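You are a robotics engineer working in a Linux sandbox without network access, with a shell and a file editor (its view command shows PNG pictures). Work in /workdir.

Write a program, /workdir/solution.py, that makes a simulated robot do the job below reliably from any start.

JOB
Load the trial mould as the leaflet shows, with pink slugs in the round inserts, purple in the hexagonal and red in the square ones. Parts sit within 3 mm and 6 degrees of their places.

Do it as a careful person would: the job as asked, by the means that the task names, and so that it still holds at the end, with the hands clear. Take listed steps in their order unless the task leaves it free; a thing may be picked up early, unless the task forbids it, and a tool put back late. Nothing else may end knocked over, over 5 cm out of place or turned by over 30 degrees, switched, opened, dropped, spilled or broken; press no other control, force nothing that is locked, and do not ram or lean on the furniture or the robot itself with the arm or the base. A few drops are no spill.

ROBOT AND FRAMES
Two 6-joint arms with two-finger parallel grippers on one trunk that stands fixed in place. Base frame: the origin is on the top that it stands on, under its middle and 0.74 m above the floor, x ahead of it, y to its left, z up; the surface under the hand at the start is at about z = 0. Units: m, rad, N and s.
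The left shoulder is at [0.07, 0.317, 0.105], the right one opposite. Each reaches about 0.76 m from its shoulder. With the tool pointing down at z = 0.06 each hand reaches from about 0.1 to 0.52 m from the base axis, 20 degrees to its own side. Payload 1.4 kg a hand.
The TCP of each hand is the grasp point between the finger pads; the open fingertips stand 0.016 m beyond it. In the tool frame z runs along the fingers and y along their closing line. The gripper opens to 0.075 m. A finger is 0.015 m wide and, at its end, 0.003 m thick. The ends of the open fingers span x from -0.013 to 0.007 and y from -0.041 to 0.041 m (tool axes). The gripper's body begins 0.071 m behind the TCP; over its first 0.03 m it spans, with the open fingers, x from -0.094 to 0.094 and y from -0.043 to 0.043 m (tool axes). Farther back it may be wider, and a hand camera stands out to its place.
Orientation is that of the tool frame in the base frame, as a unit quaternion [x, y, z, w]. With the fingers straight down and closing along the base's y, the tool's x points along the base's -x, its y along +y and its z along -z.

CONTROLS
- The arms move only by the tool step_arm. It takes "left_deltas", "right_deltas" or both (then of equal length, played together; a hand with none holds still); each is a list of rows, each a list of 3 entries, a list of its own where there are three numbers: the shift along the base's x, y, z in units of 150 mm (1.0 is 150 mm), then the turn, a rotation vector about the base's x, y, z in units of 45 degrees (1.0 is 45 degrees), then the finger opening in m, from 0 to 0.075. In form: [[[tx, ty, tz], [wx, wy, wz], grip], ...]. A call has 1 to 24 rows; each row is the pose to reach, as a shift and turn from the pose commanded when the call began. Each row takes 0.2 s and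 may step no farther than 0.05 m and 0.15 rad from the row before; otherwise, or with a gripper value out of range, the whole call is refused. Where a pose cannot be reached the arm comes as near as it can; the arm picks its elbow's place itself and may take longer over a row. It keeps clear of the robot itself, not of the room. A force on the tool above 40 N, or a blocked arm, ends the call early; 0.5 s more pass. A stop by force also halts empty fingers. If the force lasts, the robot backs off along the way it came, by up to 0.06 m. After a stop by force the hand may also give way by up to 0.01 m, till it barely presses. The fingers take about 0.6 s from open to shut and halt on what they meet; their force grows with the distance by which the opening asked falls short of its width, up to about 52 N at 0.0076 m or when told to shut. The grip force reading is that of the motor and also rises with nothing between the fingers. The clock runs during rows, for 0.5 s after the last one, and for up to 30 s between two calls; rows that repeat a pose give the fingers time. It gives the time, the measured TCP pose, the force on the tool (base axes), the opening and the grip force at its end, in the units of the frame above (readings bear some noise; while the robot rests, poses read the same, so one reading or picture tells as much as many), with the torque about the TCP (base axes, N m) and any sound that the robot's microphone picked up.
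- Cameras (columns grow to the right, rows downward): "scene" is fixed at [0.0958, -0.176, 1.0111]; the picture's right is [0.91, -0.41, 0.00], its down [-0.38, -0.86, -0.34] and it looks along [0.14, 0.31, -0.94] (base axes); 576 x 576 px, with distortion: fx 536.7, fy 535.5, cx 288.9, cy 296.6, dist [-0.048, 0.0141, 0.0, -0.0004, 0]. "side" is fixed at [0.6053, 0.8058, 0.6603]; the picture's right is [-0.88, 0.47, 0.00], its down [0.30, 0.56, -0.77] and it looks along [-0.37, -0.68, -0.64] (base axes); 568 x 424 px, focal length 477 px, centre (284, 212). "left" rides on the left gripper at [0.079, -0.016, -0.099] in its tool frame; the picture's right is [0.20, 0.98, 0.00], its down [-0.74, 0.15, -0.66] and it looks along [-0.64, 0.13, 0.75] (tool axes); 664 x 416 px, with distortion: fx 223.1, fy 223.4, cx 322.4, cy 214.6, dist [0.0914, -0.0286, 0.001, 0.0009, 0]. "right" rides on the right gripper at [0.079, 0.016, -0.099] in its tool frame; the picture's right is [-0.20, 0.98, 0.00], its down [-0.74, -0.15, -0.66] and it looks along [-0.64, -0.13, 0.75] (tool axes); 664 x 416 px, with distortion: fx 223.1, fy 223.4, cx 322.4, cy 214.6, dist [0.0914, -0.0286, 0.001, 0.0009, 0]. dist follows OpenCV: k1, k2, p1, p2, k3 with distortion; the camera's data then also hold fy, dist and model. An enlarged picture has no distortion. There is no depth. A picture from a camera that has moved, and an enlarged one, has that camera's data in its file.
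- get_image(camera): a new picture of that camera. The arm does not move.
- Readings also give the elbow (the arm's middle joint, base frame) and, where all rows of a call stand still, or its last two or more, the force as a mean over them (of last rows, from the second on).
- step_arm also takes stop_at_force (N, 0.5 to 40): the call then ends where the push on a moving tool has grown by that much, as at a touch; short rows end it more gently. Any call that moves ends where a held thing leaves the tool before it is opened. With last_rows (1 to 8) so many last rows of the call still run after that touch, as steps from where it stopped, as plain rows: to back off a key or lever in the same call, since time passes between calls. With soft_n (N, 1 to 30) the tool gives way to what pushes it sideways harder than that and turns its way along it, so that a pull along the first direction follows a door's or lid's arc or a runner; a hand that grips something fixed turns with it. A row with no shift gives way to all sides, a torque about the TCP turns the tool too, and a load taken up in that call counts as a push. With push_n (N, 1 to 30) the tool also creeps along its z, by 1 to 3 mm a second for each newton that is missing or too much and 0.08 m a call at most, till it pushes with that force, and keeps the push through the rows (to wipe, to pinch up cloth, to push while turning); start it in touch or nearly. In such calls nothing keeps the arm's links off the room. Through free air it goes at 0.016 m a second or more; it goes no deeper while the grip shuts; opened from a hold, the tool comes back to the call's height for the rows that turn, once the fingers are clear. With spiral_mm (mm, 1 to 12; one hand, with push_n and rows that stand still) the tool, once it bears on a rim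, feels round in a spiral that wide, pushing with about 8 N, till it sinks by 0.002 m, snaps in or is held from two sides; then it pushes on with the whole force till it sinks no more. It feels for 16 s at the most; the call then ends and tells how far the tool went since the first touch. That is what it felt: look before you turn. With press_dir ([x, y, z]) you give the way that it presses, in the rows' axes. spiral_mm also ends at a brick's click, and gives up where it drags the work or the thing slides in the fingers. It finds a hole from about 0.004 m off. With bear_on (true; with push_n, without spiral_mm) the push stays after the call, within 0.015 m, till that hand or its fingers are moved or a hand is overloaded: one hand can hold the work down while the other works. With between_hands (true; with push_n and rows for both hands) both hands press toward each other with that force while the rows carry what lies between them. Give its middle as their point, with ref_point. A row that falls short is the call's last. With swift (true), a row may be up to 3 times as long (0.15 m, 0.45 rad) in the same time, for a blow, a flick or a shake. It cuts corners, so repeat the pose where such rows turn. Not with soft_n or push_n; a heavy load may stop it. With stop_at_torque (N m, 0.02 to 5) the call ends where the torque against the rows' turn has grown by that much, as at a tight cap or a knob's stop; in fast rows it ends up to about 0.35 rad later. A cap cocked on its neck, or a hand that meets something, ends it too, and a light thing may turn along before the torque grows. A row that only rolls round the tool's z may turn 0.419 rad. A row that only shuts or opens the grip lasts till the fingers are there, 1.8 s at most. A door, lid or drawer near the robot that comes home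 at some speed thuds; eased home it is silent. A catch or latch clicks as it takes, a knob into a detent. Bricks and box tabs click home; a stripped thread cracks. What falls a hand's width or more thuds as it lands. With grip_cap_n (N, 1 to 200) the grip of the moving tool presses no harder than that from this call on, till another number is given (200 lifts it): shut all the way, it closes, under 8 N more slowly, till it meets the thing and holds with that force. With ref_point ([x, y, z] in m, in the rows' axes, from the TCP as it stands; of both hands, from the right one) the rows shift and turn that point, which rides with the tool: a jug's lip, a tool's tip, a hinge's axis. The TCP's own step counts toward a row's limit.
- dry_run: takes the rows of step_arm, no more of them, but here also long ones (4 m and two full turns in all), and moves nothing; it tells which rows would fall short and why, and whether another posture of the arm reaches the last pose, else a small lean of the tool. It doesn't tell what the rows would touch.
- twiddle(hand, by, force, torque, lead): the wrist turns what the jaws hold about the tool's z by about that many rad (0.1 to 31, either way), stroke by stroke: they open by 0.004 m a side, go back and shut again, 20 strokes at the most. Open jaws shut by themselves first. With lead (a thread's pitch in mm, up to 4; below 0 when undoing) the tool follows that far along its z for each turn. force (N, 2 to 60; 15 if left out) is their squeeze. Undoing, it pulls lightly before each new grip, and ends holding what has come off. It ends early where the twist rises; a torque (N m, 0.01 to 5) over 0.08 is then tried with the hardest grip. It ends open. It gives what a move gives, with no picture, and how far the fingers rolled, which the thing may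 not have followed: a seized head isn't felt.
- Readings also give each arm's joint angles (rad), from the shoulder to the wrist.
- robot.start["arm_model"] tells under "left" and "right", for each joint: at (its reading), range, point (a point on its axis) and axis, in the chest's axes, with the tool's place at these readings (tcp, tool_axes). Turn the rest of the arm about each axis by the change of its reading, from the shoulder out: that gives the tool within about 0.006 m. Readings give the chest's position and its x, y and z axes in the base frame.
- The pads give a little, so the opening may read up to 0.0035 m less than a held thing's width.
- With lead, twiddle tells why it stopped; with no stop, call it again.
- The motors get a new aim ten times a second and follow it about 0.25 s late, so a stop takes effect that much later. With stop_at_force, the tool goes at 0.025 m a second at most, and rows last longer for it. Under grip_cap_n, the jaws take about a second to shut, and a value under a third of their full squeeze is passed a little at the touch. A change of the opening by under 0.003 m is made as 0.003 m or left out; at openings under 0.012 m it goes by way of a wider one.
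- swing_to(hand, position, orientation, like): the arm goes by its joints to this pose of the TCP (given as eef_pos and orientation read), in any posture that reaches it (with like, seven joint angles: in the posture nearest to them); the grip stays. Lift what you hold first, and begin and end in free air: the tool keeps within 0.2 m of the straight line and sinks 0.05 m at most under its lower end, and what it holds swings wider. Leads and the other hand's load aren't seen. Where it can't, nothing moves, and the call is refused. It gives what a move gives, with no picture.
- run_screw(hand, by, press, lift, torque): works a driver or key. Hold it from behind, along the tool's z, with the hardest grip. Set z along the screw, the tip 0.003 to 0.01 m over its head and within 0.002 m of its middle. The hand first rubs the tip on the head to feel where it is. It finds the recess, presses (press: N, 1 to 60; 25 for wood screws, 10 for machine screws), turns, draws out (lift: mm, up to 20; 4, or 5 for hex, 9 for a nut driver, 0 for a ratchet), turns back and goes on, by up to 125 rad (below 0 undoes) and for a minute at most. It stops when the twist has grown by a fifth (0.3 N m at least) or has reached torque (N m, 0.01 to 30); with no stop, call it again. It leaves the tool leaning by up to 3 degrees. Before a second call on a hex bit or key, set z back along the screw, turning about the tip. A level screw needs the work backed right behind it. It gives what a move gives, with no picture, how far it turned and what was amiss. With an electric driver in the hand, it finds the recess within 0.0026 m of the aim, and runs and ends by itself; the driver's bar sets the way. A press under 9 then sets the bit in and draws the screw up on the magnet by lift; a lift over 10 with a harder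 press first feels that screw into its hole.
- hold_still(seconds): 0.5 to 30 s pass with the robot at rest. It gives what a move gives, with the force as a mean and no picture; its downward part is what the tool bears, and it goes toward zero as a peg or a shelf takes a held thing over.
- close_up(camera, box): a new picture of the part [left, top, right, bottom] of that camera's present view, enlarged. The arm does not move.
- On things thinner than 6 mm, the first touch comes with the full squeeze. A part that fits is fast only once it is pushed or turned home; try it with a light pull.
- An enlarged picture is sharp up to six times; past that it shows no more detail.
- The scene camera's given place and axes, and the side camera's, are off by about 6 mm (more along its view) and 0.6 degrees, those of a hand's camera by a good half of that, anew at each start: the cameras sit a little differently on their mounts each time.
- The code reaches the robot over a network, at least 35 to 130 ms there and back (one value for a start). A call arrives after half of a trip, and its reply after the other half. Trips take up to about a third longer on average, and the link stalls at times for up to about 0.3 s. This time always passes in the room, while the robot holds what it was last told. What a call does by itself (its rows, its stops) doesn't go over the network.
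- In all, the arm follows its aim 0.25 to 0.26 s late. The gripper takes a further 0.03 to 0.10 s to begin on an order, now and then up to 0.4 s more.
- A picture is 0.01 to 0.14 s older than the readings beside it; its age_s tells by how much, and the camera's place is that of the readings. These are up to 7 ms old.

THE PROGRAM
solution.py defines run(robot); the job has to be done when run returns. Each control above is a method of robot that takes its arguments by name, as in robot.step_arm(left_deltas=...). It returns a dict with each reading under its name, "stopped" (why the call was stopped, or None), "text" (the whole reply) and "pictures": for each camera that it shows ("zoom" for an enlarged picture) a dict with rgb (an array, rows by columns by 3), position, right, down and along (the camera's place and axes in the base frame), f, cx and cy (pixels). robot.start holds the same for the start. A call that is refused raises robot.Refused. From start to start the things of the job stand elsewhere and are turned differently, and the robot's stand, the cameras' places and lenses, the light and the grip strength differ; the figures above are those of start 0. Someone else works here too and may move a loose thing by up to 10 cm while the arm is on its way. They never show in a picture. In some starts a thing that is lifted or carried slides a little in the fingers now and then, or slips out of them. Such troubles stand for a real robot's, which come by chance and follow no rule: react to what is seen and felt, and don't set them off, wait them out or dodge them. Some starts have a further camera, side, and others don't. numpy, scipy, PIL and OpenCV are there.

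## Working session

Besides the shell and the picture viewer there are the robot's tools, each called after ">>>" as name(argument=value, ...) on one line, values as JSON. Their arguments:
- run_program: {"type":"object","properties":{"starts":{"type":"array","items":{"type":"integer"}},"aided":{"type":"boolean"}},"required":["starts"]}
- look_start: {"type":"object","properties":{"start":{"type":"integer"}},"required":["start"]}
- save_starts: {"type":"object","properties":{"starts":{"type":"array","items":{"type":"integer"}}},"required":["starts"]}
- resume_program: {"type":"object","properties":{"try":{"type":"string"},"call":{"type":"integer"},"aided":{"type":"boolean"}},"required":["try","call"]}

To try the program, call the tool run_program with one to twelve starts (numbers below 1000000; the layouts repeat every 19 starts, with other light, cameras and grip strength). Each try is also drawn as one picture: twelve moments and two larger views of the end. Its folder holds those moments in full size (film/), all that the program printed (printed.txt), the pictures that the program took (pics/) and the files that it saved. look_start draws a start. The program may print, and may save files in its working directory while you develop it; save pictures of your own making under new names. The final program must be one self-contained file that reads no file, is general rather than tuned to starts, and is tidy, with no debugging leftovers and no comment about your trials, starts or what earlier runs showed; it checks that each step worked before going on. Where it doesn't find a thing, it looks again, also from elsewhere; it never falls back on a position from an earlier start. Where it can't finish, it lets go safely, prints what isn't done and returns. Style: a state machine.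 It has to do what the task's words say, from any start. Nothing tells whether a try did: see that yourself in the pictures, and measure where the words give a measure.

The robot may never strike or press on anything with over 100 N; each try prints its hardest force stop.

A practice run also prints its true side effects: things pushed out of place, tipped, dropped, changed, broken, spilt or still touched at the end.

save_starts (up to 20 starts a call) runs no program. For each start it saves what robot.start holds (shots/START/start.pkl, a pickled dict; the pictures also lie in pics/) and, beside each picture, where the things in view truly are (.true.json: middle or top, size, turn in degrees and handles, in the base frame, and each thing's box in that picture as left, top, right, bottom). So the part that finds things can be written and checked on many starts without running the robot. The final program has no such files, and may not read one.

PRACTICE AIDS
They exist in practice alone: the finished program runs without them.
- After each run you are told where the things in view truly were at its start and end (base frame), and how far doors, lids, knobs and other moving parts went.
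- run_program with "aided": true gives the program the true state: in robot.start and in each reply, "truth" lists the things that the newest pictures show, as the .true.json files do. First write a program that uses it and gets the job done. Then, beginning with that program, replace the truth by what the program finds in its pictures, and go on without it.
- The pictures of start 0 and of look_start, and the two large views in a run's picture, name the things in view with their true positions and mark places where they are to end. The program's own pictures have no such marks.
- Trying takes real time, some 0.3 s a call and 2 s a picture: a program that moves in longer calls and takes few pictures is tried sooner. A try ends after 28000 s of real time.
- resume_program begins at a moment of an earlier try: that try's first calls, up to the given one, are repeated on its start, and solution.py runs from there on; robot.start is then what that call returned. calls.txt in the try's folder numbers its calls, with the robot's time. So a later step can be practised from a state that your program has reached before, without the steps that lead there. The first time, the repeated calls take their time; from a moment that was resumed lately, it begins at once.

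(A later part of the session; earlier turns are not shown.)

```bash
cd /workdir && ls -la . dev dev/src && wc -l dev/src/*
```

```text
.:
total 132
drwxr-xr-x  8 agent agent  4096 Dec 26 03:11 .
drwxr-xr-x 22 root  root   4096 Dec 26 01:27 ..
drwxr-xr-x  2 agent agent  4096 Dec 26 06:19 cases
drwxr-xr-x  5 agent agent  4096 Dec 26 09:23 dev
drwxr-xr-x  2 agent agent  4096 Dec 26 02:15 pics
drwxr-xr-x 59 agent agent  4096 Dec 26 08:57 runs
drwxr-xr-x 21 agent agent  4096 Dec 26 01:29 shots
-rw-r--r--  1 agent agent 95575 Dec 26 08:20 solution.py
drwxr-xr-x  3 agent agent  4096 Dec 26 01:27 start0

dev:
total 17676
drwxr-xr-x 5 agent agent     4096 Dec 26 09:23 .
drwxr-xr-x 8 agent agent     4096 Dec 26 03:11 ..
-rw-r--r-- 1 agent agent     1752 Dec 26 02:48 bias.py
-rw-r--r-- 1 agent agent      459 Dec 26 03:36 build.py
-rw-r--r-- 1 agent agent     1868 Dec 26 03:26 cal2.py
-rw-r--r-- 1 agent agent     1385 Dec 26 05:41 cap.py
-rw-r--r-- 1 agent agent      496 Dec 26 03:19 cases.py
-rw-r--r-- 1 agent agent    91310 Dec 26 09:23 core.py
-rw-r--r-- 1 agent agent      569 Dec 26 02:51 ed.py
-rw-r--r-- 1 agent agent   204488 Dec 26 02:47 ev011.pkl
-rw-r--r-- 1 agent agent     6072 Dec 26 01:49 exp1.py
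-rw-r--r-- 1 agent agent     3825 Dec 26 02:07 exp2.py
-rw-r--r-- 1 agent agent     1077 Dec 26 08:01 exp3.py
-rw-r--r-- 1 agent agent 17385392 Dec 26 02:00 fing.pkl
-rw-r--r-- 1 agent agent     1626 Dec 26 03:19 held.py
-rw-r--r-- 1 agent agent      736 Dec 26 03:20 held2.py
-rw-r--r-- 1 agent agent      937 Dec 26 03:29 held3.py
-rw-r--r-- 1 agent agent      558 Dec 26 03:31 held4.py
-rw-r--r-- 1 agent agent     1921 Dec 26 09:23 inject.py
-rw-r--r-- 1 agent agent    36437 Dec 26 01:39 kin.pkl
-rw-r--r-- 1 agent agent     1418 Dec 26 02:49 l1.py
-rw-r--r-- 1 agent agent     1082 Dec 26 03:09 lag.py
-rw-r--r-- 1 agent agent     1073 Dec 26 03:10 lag2.py
-rw-r--r-- 1 agent agent      830 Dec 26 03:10 lag3.py
-rw-r--r-- 1 agent agent     1907 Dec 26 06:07 lag4.py
-rw-r--r-- 1 agent agent     1167 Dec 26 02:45 lg.py
-rw-r--r-- 1 agent agent     2343 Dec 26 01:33 lib0.py
-rw-r--r-- 1 agent agent      494 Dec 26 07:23 mkinj.py
-rw-r--r-- 1 agent agent      482 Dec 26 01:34 mont.py
-rwxr-xr-x 1 agent agent      197 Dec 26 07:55 nt.sh
-rw-r--r-- 1 agent agent     2209 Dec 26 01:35 rect.py
-rw-r--r-- 1 agent agent     1235 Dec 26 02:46 replay.py
-rw-r--r-- 1 agent agent     2369 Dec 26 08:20 resume.py
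-rw-r--r-- 1 agent agent     1559 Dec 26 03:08 seaterr.py
-rw-r--r-- 1 agent agent     2131 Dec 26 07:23 shim.py
-rw-r--r-- 1 agent agent      310 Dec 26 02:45 show.py
-rwxr-xr-x 1 agent agent      311 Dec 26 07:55 sm.sh
-rw-r--r-- 1 agent agent    85882 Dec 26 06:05 sol_014.py
-rw-r--r-- 1 agent agent    87751 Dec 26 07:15 sol_015.py
drwxr-xr-x 2 agent agent     4096 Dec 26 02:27 src
drwxr-xr-x 2 agent agent     4096 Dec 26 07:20 src_015
drwxr-xr-x 2 agent agent     4096 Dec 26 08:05 src_016
-rw-r--r-- 1 agent agent     1014 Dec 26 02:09 sv.py
-rw-r--r-- 1 agent agent     1523 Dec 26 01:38 t1.py
-rw-r--r-- 1 agent agent     1623 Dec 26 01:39 t2.py
-rw-r--r-- 1 agent agent     2006 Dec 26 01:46 t3.py
-rw-r--r-- 1 agent agent      981 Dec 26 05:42 t4.py
-rw-r--r-- 1 agent agent      844 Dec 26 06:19 t5.py
-rw-r--r-- 1 agent agent     1102 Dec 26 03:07 tr.py
-rw-r--r-- 1 agent agent      702 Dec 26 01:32 truth.py
-rw-r--r-- 1 agent agent     1188 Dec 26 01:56 tune.py
-rw-r--r-- 1 agent agent     3197 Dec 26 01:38 v0.py
-rw-r--r-- 1 agent agent      667 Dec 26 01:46 viz.py
-rw-r--r-- 1 agent agent     1057 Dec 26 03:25 zerr.py

dev/src:
total 112
drwxr-xr-x 2 agent agent  4096 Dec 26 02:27 .
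drwxr-xr-x 5 agent agent  4096 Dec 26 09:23 ..
-rw-r--r-- 1 agent agent  3259 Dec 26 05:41 a_geom.py
-rw-r--r-- 1 agent agent  6182 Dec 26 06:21 c_shapes.py
-rw-r--r-- 1 agent agent  7160 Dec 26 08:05 d_parts.py
-rw-r--r-- 1 agent agent 12211 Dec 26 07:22 e_view.py
-rw-r--r-- 1 agent agent  6544 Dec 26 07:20 f_kin.py
-rw-r--r-- 1 agent agent  4677 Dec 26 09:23 g_hand.py
-rw-r--r-- 1 agent agent 13915 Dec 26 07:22 h_bench.py
-rw-r--r-- 1 agent agent  8890 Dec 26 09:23 i_plan.py
-rw-r--r-- 1 agent agent 28447 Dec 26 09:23 j_loader.py
  107 dev/src/a_geom.py
  129 dev/src/c_shapes.py
  128 dev/src/d_parts.py
  223 dev/src/e_view.py
  115 dev/src/f_kin.py
   93 dev/src/g_hand.py
  274 dev/src/h_bench.py
  155 dev/src/i_plan.py
  547 dev/src/j_loader.py
 1771 total
```

```bash
cd /workdir && cat dev/src/j_loader.py
```

```text
# ---------------------------------------------------------------------------- the job

class Setback(Exception):
    """A step did not work."""


class State(Enum):
    FIND_MOULD = auto()
    CALIBRATE = auto()
    SURVEY = auto()
    SEARCH = auto()
    CHOOSE = auto()
    PICK = auto()
    CARRY = auto()
    ALIGN = auto()
    INSERT = auto()
    SET_DOWN = auto()
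    CHECK = auto()
    RECOVER = auto()
    REVIEW = auto()
    GIVE_UP = auto()
    FINISH = auto()
    DONE = auto()


class Loader:
    """The state machine.  Each state is the method of its name, which returns the next state."""

    PATIENCE = 14       # setbacks in a row
    # Views of the mould for the calibration: height, swivel and tilt.
    CALIBRATION_VIEWS = [(0.15, 0, 0), (0.12, 50, 0), (0.11, 80, 20), (0.11, 0, 0), (0.12, -50, 0), (0.11, -80, 20), (0.11, 0, 10)]
    # Views of one place: how much farther out, azimuth and swivel.
    CLOSE_VIEWS = [(0, 0, 0), (0, 0, 45), (0, 0, -45), (0.1, 0, 0), (0.08, 25, 0), (0.08, -25, 0),
                   (-0.06, 25, 0), (-0.06, -25, 0), (-0.06, 20, 95), (-0.06, -20, -95)]
    # Views of the bench: radius, azimuth and tilt.
    SURVEY_VIEWS = [(0.145, 0, 0), (0.145, -30, 0), (0.145, -60, 0), (0.3, -50, 18), (0.3, -17, 18), (0.3, 17, 18),
                    (0.3, 50, 18), (0.145, 60, 0), (0.145, 30, 0)]
    # The surveys in turn: how deep they go, their swivel, and how they shift those views.
    SURVEYS = [(0, 0, 0, 0, 0), (1, 0, 0.03, 14, 0), (2, 70, 0, 0, 0), (1, 0, 0.08, -7, 5), (2, -70, 0, 0, 0), (2, 0, 0.04, 22, 0)]

    def __init__(self, robot):
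        self.robot = robot
        self.hand = self.bench = self.planner = None
        self.part = None        # the thing being handled
        self.grip = None        # the tool's planned pose in the part's frame
        self.skew = 0           # of that grip, in degrees
        self.hold = None        # the part's pose in the tool frame, while it is held
        self.target = None      # the part as it will be once it is seated
        self.setbacks = 0       # since a part was last seated
        self.searches = self.mishaps = self.stalls = 0      # since a part was last taken
        self.charted = self.reviewed = False

    def run(self):
        state = State.FIND_MOULD
        while state is not State.DONE:
            closing = state in (State.GIVE_UP, State.FINISH)
            try:
                state = getattr(self, state.name.lower())()
            except (Setback, self.robot.Refused) as trouble:
                print(f"{state.name}: {trouble}")
                self.setbacks += 1
                state = {State.GIVE_UP: State.FINISH, State.FINISH: State.DONE}.get(state, State.RECOVER)
            if self.setbacks > self.PATIENCE and not closing:
                state = State.GIVE_UP

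    @property
    def step(self):
        """The kinds of the first step that is not complete."""
        return next((step for step in STEPS if any(self.bench.free_seats(kind) for kind in step)), [])

    # ------------------------------------------------------------------------ moving

    @property
    def load(self):
        return None if self.hold is None else apply(self.hold, self.part.kind.shape.probes)

    def holding(self):
        return open_for(self.part.kind, -6) < self.hand.width < open_for(self.part.kind, 6, self.skew)

    def follow(self, path, pace, **options):
        stopped = self.hand.follow(path, pace, **options)
        if self.hold is not None and not self.holding():
            raise Setback(f"the {self.part.kind.name} has left the fingers")
        return stopped

    def move(self, path, pace=35 * MM, **options):
        if stopped := self.follow(path, pace, **options):
            raise Setback(f"the arm stopped: {stopped}")

    def rise(self, least=0.0):
        """Lift the hand straight up, gently at first, until it is clear of everything."""
        height = max(self.planner.lifted(self.hand.tool, self.load)[2, 3] - self.hand.tool[2, 3], least)
        if height > 5 * MM:
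            self.move(raised(self.hand.tool, np.array([*(step for step in np.array([5, 12, 22]) * MM if step < height), height])), 22 * MM)

    def travel(self, goal, opening=Hand.WIDE):
        """Go to a pose, or to above it where it is low; empty fingers take an opening on the way."""
        self.rise()
        if self.hold is None:
            self.hand.opening = opening
        self.move(self.planner.route(goal, opening if self.hold is None else self.hand.width, self.load)[1:])

    def tour(self, stations):
        """Yield a view from each of some stations that the hand can safely get to."""
        for station in stations:
            roomy = not self.charted or self.planner.cost(station[None], Hand.WIDE, self.load)[0] < 2.5
            if roomy and self.planner.feasible(station, Hand.WIDE, self.load):
                self.travel(station)
                yield self.hand.look()

    def stations_over(self, point):
        """Yield stations with a good view of a point."""
        for farther, aside, swivel in self.CLOSE_VIEWS:
            radius = np.clip(length(point[:2] - self.bench.foot[:2]) - 0.02 + farther, 0.15 if self.hold is None else 0.21, 0.36)
            yield self.hand.station(radius, self.hand.azimuth(point) + aside * DEG, 0.14, swivel * DEG, max(radius - 0.25, 0) * 3)

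    def miss(self, goal):
        """How far the fingertips and the load are from where a tool pose would have them; height counts less."""
        points = np.vstack([PAD] if self.hold is None else [PAD, self.load])
        error = apply(goal, points) - apply(self.hand.tool, points)
        return length(error * (1, 1, 0.3)).max()

    def approach(self, goal, tolerance):
        """Steer to a pose close over something; returns whether the hand was near it already."""
        if self.miss(goal) > 3 * tolerance:
            self.move([goal], 5 * MM, stop_at_force=25)
            return False
        for _ in range(3):
            if self.miss(goal) > tolerance:
                self.move([goal], 5 * MM)
        return True

    def lower(self, goal, force=8):
        """Go down to a pose until the hand meets something; returns the height that is left."""
        for _ in range(3):
            stopped = self.follow([goal], 3 * MM, stop_at_force=force)
            left = self.hand.tool[2, 3] - goal[2, 3]
            if stopped or left < 2 * MM:
                break
        return left

    def release(self, extra):
        self.hand.set_fingers(min(self.hand.width + extra * MM, Hand.WIDE))
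        self.hold = None
        self.rise(40 * MM)

    def put_down(self):
        """Set the held part on a free spot, as upright as the arm allows."""
        goal = self.planner.place(self.part.kind, self.hold, self.planner.restings)
        if goal is None:
            raise Setback(f"there is no place to set the {self.part.kind.name} down")
        self.travel(goal)
        self.approach(raised(goal, 14 * MM), 3 * MM)
        self.lower(raised(goal, -8 * MM), 7)
        self.part = Thing(self.part.kind, self.hand.tool @ self.hold)
        self.release(14)

    # ------------------------------------------------------------------------ looking

    def blocks(self, but=None):
        held = [] if self.hold is None else placed(self.part.kind.shape.blocks, self.hand.tool @ self.hold)
        return self.bench.blocks(but) + held

    def close_view(self, kind, where):
        if kind.large:
            return self.hand.look()
        return self.hand.zoom(apply(where, kind.shape.middle), kind.shape.height / 2 + 20 * MM)

    def sight(self, thing, views, sigma):
        """A large thing's pose in some views if it is about where it was, else None."""
        fit = locate(views, self.bench.shape_of(thing), [thing.where], sigma, self.blocks(thing))
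        note("sight", thing.kind.name, fit, thing.where, 0)
        return fit if fit.quality > 0.5 and fit.seen > 0.05 else None

    def recognise(self, view, kind, guesses, sigma, bar=0.6):
        """A thing that is near one of some guesses, or None."""
        known = self.bench.one(kind) if kind.large else None
        fit = locate([view], self.bench.shape_of(known) if known else kind.shape, guesses, sigma, self.blocks(known))
        share = view.share(kind, fit.where, self.blocks(known))
        note("recognise", kind.name, fit, None, share)
        if fit.quality < bar or fit.seen < (0.55 if kind.large else 0.45) or share < 0.3:
            return None
        echoes = 0 if kind in SLUGS else self.bench.echoes(view, kind, fit.where)
        note("echoes", echoes)
        if fit.quality - echoes < 0.45:
            return None
        return replace(self.bench.settled(kind, fit.where), merit=fit.merit, sure=fit.quality > 0.74)

    def spot(self, view, kind, sigma, level, height=0.0, tilts=((0, 0),)):
        """The best match anywhere in a view for a large thing with its face at some level, or None."""
        found = []
        for lead in leads(view, kind, 3, level):
            if length(lead[:3, 3] - view.eye) < 0.5 and (not self.charted or self.bench.carries(lead[:3, 3])):
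                guesses = [levelled(lead, height) @ pose(rotation=about(2, (half + yaw) * DEG) @ turn((x * DEG, y * DEG, 0)))
                           for half in range(0, 360 // kind.shape.symmetry, 180) for yaw in (-4, 0, 4) for x, y in tilts]
                found.append(self.recognise(view, kind, guesses, sigma))
        return max(filter(None, found), key=lambda thing: thing.merit, default=None)

    def find_large(self, view, kind, depth):
        """Look for a large thing on the bench top and, at depth 2, flat or askew on top of others."""
        askew = [(x, y) for x in range(-30, 31, 10) for y in range(-16, 17, 8)]
        rests = [(0.0, [(0, 0)]), (0.065, [(0, 0)]), (0.045, askew), (0.02, askew)]
        for height, tilts in rests if depth == 2 else rests[:1]:
            sigma = spread(8, 10, 4, 3) if depth == 2 else spread(6, 1.5, 0.7, 2)
            if thing := self.spot(view, kind, sigma, height + kind.patch[2] * MM, height, tilts):
                self.bench.add(thing)
                if thing.sure:
                    break

    def find_small(self, view, kind, depth, near=None):
        """Look for parts that stand (depth 0), that may have fallen (1) or that may lean in any way (2)."""
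        bench, points = self.bench, leads(view, kind, 8)
        if depth and kind.colour == "steel":
            points += leads(view, kind, 6, contrast=True)
        points = [lead[:3, 3] for lead in points]
        if near is not None:
            points.append(np.r_[near[:2], bench.support(near)[0] + 10 * MM])
            points = sorted((point for point in points if length(point[:2] - near[:2]) < 0.14), key=lambda point: length(point - near))
        for point in points:
            if (not bench.wanted(kind) or length(point - view.eye) > 0.5 or not 0.07 < length(point - bench.foot) < 0.68
                    or bench.explains(view, point, kind.colour if depth else None)):
                continue
            level = depth if bench.carries(point) else 0
            if guesses := bench.guesses(view, kind, point, ((0,), (0, *kind.leans), ANY_LEAN)[level]):
                close = self.hand.zoom(point, kind.shape.height / 2 + 25 * MM)
                thing = self.recognise(close, kind, guesses, spread(7, 7, 9, 9) if level == 2 else spread(6, 2, 0.7, 7), (0.6, 0.64, 0.66)[level])
                if thing and (not level or bench.carries(thing.middle)):
                    bench.add(thing)

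    def measure_hold(self, view):
        kind, tool = self.part.kind, self.hand.tool
        fit = track([view], kind, kind.pinched, tool @ self.hold, spread(2, 2, 3, 3), self.bench.blocks(), 0.6 if kind.large else 0.72)
        note("hold", kind.name, fit, tool @ self.hold, 0)
        if fit.quality < 0.5:
            raise Setback(f"the {kind.name} cannot be made out in the fingers")
        self.hold = inverse(tool) @ fit.where

    def learn(self, view, rough=False):
        """Add a view of the mould to the calibration."""
        mould, calibration = self.bench.one(MOULD), self.hand.calibration
        guesses = [mould.where @ flat_pose(0, 0, 0, yaw * DEG) for yaw in ((-6, 0, 6) if rough else (0,))]
        fit = locate([view], MOULD.shape, guesses, spread(15, 6, 4, 3) if rough else spread(4, 3, 1, 1), tries=2000)
        note("learn", "mould", fit, mould.where, 0)
        if fit.quality > 0.55 and fit.seen > 0.5:
            calibration.add_sighting(self.hand.reading, view.camera, fit)
            mould.move(calibration.solve(mould.where))

    def inspect(self, view, part):
        """Whether a part is in its seat, as seen from here; None if that cannot be told."""
        kind, blocks = part.kind, self.blocks(part)
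        outline = Outline(view, kind.shape, part.where, blocks)
        if outline.weights.sum() < 0.35 * outline.whole:
            return None
        close = view if kind.large else self.close_view(kind, part.where)
        fit = locate([close], kind.shape, [part.where], spread(1.5, 1.5, 2, 2), blocks)
        share = close.share(kind, fit.where, blocks)
        note("inspect", kind.name, fit, part.where, share)
        if fit.quality > 0.62 and share > 0.25:
            return part.is_at(fit.where)
        return None if fit.quality > 0.5 and share > 0.25 else False

    # ------------------------------------------------------------------------ states

    def find_mould(self):
        """Choose the arm that has the mould before it."""
        picture = self.robot.start["pictures"]["scene"]
        hints = leads(View(picture, camera_pose(picture)), MOULD, 1)
        for side in ("left", "right") if hints and hints[0][1, 3] > 0 else ("right", "left"):
            self.hand = Hand(self.robot, side)
            self.bench = Bench(self.hand.linkage.foot)
            self.planner = Planner(self.hand, self.bench)
            self.move([raised(self.hand.tool, max(0.16 - self.hand.tool[2, 3], 0))])
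            for view in self.tour(self.hand.station(radius, azimuth * DEG, 0.16)
                                  for radius, azimuth in ((0.145, 0), (0.145, 25), (0.145, -25), (0.22, 0))):
                if mould := self.spot(view, MOULD, spread(10, 8, 4, 3), MOULD.shape.height):
                    self.bench.add(mould)
                    self.bench.level()
                    return State.CALIBRATE
        raise Setback("the mould is not to be seen")

    def calibrate(self):
        """Look at the mould and the fingers from several sides, and correct the arm's model by them."""
        hand, calibration = self.hand, self.hand.calibration
        azimuth = hand.azimuth(self.bench.one(MOULD).middle)
        for view in self.tour(hand.station(0.21, azimuth, height, swivel * DEG, tilt * DEG)
                              for height, swivel, tilt in self.CALIBRATION_VIEWS):
            fingers = locate([View(view.picture, view.camera, placed([PALM], hand.tool))],
                             Shape([finger(1, hand.width), finger(-1, hand.width)]), [hand.tool], spread(3.5, 3.5, 0.35, 0.35))
            if fingers.quality > 0.7:
                calibration.add_fingers(view.camera, fingers)
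            self.learn(view, rough=len(calibration.sightings) < 3)
        if len(calibration.sightings) < 6:
            raise Setback("the views of the mould do not agree")
        return State.SURVEY

    def survey(self):
        """Look over the whole bench; each time from other places, and for more ways in which a part may lie."""
        hand, bench = self.hand, self.bench
        depth, swivel, *shift = self.SURVEYS[self.searches // 2]
        bench.doubt()
        for view in self.tour(hand.station(radius, azimuth * DEG, 0.16, swivel * DEG, tilt * DEG)
                              for radius, azimuth, tilt in np.add(self.SURVEY_VIEWS, shift)):
            if not self.charted:
                self.learn(view)
                view = hand.view(view.picture)
            for kind in KINDS[1:]:
                if kind.large and (bench.free_seats(kind) or not kind.seats):
                    self.find_large(view, kind, depth if kind in self.step else 0)
                elif not kind.large and bench.wanted(kind):
                    self.find_small(view, kind, depth if kind in self.step else 0)
            bench.chart(view)
        self.charted = True
        return State.CHOOSE

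    def search(self):
        """Look closely round the place where the last part went missing."""
        kind, point = self.part.kind, self.part.middle
        for view in self.tour(self.stations_over(point)):
            if kind.large:
                self.find_large(view, kind, 2)
            else:
                self.find_small(view, kind, 2, point)
            if not self.bench.wanted(kind):
                break
        return State.CHOOSE

    def choose(self):
        """Take the next part of the present step: one that lies on the mould, or else the farthest."""
        bench, step, mould = self.bench, self.step, self.bench.one(MOULD)
        bench.level()
        if any(map(bench.missing, step)):
            self.searches += 1
            if self.searches % 2 and self.part and self.part.kind in step and bench.missing(self.part.kind):
                return State.SEARCH
            self.searches += self.searches % 2
            return State.SURVEY if self.searches // 2 < len(self.SURVEYS) else State.GIVE_UP
        loose = [thing for thing in bench.all(*step) if not thing.host]
        if step in ([LID], []) and not self.reviewed and not any(mould.covers(lid.middle, 60 * MM) for lid in loose):
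            return State.REVIEW
        if not step:
            return State.FINISH
        for self.part in sorted(loose, key=lambda thing: (not mould.covers(thing.middle), -length(thing.middle - bench.foot))):
            if self.plan_grip():
                return State.PICK
        bench.forget(*loose)
        raise Setback("the fingers cannot get at any of the parts")

    def plan_grip(self):
        """Plan a grip that seats the part, or else one that sets it down in a better way or place."""
        planner, skews = self.planner, (0,) if self.part.kind.large else (0, 25, 90, 50)
        for placings, self.skew in [(planner.seatings, 0), *((planner.restings, skew) for skew in skews)]:
            if plan := planner.grip(self.part, placings, self.skew):
                twin, self.grip = plan
                self.part.move(self.part.where @ twin)
                note("plan", placings.__name__, self.skew, np.degrees(np.arccos(-self.grip[2, 2])), np.degrees(np.arccos(-(self.part.where @ self.grip)[2, 2])))
                return True
        return False

    def pick(self):
        """Steer the open fingers round the part by sight, close them and lift."""
        part, kind, hand = self.part, self.part.kind, self.hand
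        self.travel(part.where @ self.grip, open_for(kind, 14, self.skew))
        for attempt in range(6):
            view = self.close_view(kind, part.where)
            sure = 1.0 if (part.fallen or kind in INSERTS) and not attempt else 0.6 if kind.large else 0.72
            fit = track([view], kind, kind.shape, part.where, spread(4, 3, 1, 4), self.blocks(part), sure)
            share = view.share(kind, fit.where, self.blocks(part))
            note("pick", kind.name, fit, part.where, share)
            if fit.quality < 0.55 or share < (0.5 if kind in SLUGS else 0.2):
                raise Setback(f"the {kind.name} is not where it was")
            if (found := self.bench.settled(kind, fit.where)).host:
                self.bench.forget(part)
                self.bench.add(found)
                return State.CHOOSE
            change = step_between(part.where, fit.where, kind.shape.middle)
            part.move(fit.where)
            tool = part.where @ self.grip
            if length(change[:3]) > 15 * MM or length(change[3:]) > 10 * DEG or not self.hand.reaches(tool):
                if not self.plan_grip():
                    raise Setback(f"the fingers cannot get at the {kind.name}")
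                self.travel(part.where @ self.grip, open_for(kind, 14, self.skew))
                continue
            rise = apply(part.where, kind.shape.points)[:, 2].max() + 15 * MM - apply(tool, PAD)[2]
            if self.approach(raised(tool, rise), 1.2 * MM):
                break
        else:
            raise Setback(f"the hand does not come to rest over the {kind.name}")
        if self.lower(tool) > 3 * MM and self.lower(tool, 11) > 6 * MM:
            raise Setback(f"the fingers met something above the {kind.name}")
        hand.set_fingers(0.0, grip_cap_n=kind.squeeze)
        note("grip", kind.name, hand.width)
        if not self.holding():
            raise Setback(f"the fingers missed the {kind.name}")
        self.hold = inverse(hand.tool) @ part.where
        self.searches = self.mishaps = self.stalls = 0
        self.bench.forget(part)
        self.rise()
        return State.CARRY

    def carry(self):
        """Measure the part in the fingers and take it over a free seat."""
        kind, bench = self.part.kind, self.bench
        if self.mishaps > 2 or kind is LID and not self.reviewed:
            return State.SET_DOWN
        self.measure_hold(self.close_view(kind, self.hand.tool @ self.hold))
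        goal = self.planner.place(kind, self.hold, self.planner.seatings) if bench.free_seats(kind) else None
        if goal is None:
            return State.SET_DOWN
        targets = [replace(part, local=part.local @ twin) for part in bench.vacancies(kind) for twin in kind.twins]
        self.target = min(targets, key=lambda target: np.linalg.norm(target.where - goal @ self.hold))
        self.travel(goal)
        return State.ALIGN

    def goals(self):
        """The tool's poses with the part seated and where it is let go; after a stall, a little off in a new direction."""
        kind, aside = self.part.kind, min(self.stalls, 1) * MM * about(2, 2.4 * self.stalls)[0]
        seated = shifted(self.target.where @ inverse(self.hold), aside)
        return seated, letting_go(kind, seated, self.bench.seat_pose(kind, self.target.seat))

    def align(self):
        """Steer the part over its seat, with both in the same picture."""
        kind, hand, host = self.part.kind, self.hand, self.target.host
        for _ in range(8):
            views = [hand.look()]
            if not kind.large:
                views.append(hand.zoom(apply(hand.tool @ self.hold, kind.shape.middle) - kind.shape.middle, 45 * MM))
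            self.measure_hold(views[-1])
            self.bench.level()
            fit = self.sight(host, views, spread(3, 0.7, 0.1, 1.5) if kind.large else spread(3, 1.5, 0.4, 1.5))
            if fit is None:
                raise Setback(f"the {host.kind.name} is not where it was")
            host.move(fit.where)
            seated, low = self.goals()
            if np.isinf(self.planner.cost(raised(low[None], 3 * MM), hand.width)[0]):
                raise Setback(f"the {kind.name} has slid in the fingers")
            hover = raised(seated, (kind.entry + 5) * MM)
            note("miss", self.miss(hover) / MM)
            if self.approach(hover, (1.2 if kind.large else 0.8) * MM):
                return State.INSERT
        raise Setback(f"the {kind.name} does not come to rest over its seat")

    def insert(self):
        """Lower the part by touch, and let go once it is well in; where it catches, ease off, correct and try again."""
        kind, (seated, low) = self.part.kind, self.goals()
        goal = raised(low, -1 * MM)
        for _ in range(5):
            left = self.lower(goal)
            note("left", left / MM, self.miss(raised(goal, left)) / MM, (goal[2, 3] - seated[2, 3]) / MM)
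            if self.hand.tool[2, 3] - seated[2, 3] < (kind.entry - 6) * MM:
                break
            self.move([raised(goal, left + 2 * MM)], 5 * MM)
        else:
            self.stalls += 1
            self.move([raised(seated, (kind.entry + 5) * MM)], 5 * MM)
            if self.stalls % 3 == 0:
                raise Setback(f"the {kind.name} does not go in")
            return State.ALIGN
        if left > 3 * MM and not kind.give:
            left = self.lower(raised(self.hand.tool, -left), 14)
            note("left2", left / MM)
        self.part = replace(self.target, local=kind.seats[self.target.seat])
        self.release(9)
        return State.CHECK

    def set_down(self):
        """Put a part on the bench that cannot be seated the way it is held."""
        self.setbacks += 1
        self.put_down()
        return State.CHECK

    def check(self):
        """See where the part has come to rest."""
        part, kind = self.part, self.part.kind
        fit = track([self.close_view(kind, part.where)], kind, kind.shape, part.where, spread(2, 2, 3, 3), self.blocks(),
                    1.0 if not part.host else 0.6 if kind.large else 0.72)
        note("check", kind.name, fit, part.where, 0)
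        found = replace(self.bench.settled(kind, fit.where), merit=fit.merit)
        if fit.quality > (0.55 if found.host else 0.65):
            self.bench.add(found)
            if found.host:
                self.setbacks, self.reviewed = 0, False
                return State.CHOOSE
        if part.host:
            raise Setback(f"the {kind.name} is not in its place")
        return State.CHOOSE

    def recover(self):
        """Back off upward, with the fingers open unless they hold their part."""
        if not self.charted:
            return State.FIND_MOULD
        self.mishaps, self.reviewed = self.mishaps + 1, False
        self.bench.forget(*(thing for thing in self.bench.things if thing is self.part and not thing.host))
        if self.hand.opening == 0 and (self.hold is None or not self.holding()):
            self.part, self.hold = Thing(self.part.kind, pose(self.hand.tool[:3, 3])), None
            self.hand.set_fingers(open_for(self.part.kind, 14, self.skew))
        self.rise(0.14 - self.hand.tool[2, 3])
        if self.step == [LID]:      # the lid may hide the mould
            return State.CHOOSE if self.hold is None else State.CARRY
        return State.REVIEW

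    def review(self):
        """Find the mould again, and see which of the seats so far hold their parts."""
        bench, mould = self.bench, self.bench.one(MOULD)
        votes, looks = {part: [] for part in bench.exposed() + bench.vacancies(*self.step)}, 0
        for view in self.tour(self.stations_over(mould.middle)):
            fit = self.sight(mould, [view], spread(3, 1.5, 0.7, 1.5))
            level = max(thing.level for thing in bench.all(MOULD, LID) if thing is mould or thing.host)
            found = fit if fit and fit.seen > 0.3 else self.spot(view, MOULD, spread(8, 1.5, 0.7, 2), level)
            if not found or abs(found.where[2, 3]) > 6 * MM:
                continue
            mould.move(found.where)
            for part, opinions in votes.items():
                if True not in opinions:
                    opinions.append(self.inspect(view, part))
            looks += 1
            if looks == 3 or all(True in opinions or opinions.count(False) > 1 for opinions in votes.values()):
                break
        if not looks:
            raise Setback("the mould is not to be seen")
        for part, opinions in votes.items():
            if True in opinions and part not in bench.things:
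                bench.add(part)
            elif True not in opinions and opinions.count(False) > 1:
                bench.forget(part)
        self.reviewed = True
        return State.CHOOSE if self.hold is None else State.CARRY

    def give_up(self):
        """Set down whatever is still held."""
        if self.hold is not None and self.holding():
            self.put_down()
        self.hold = None
        return State.FINISH

    def finish(self):
        """Say what is left undone, and take the hand away from the mould."""
        for kind in (kind for step in STEPS for kind in step):
            if empty := len(self.bench.free_seats(kind)):
                print(f"Not done: {empty} x {kind.name}")
        if mould := self.bench.one(MOULD):
            azimuth = self.hand.azimuth(mould.middle)
            self.travel(self.hand.station(0.17, azimuth - np.copysign(65 * DEG, azimuth), 0.17))
        return State.DONE


def run(robot):
    Loader(robot).run()
```

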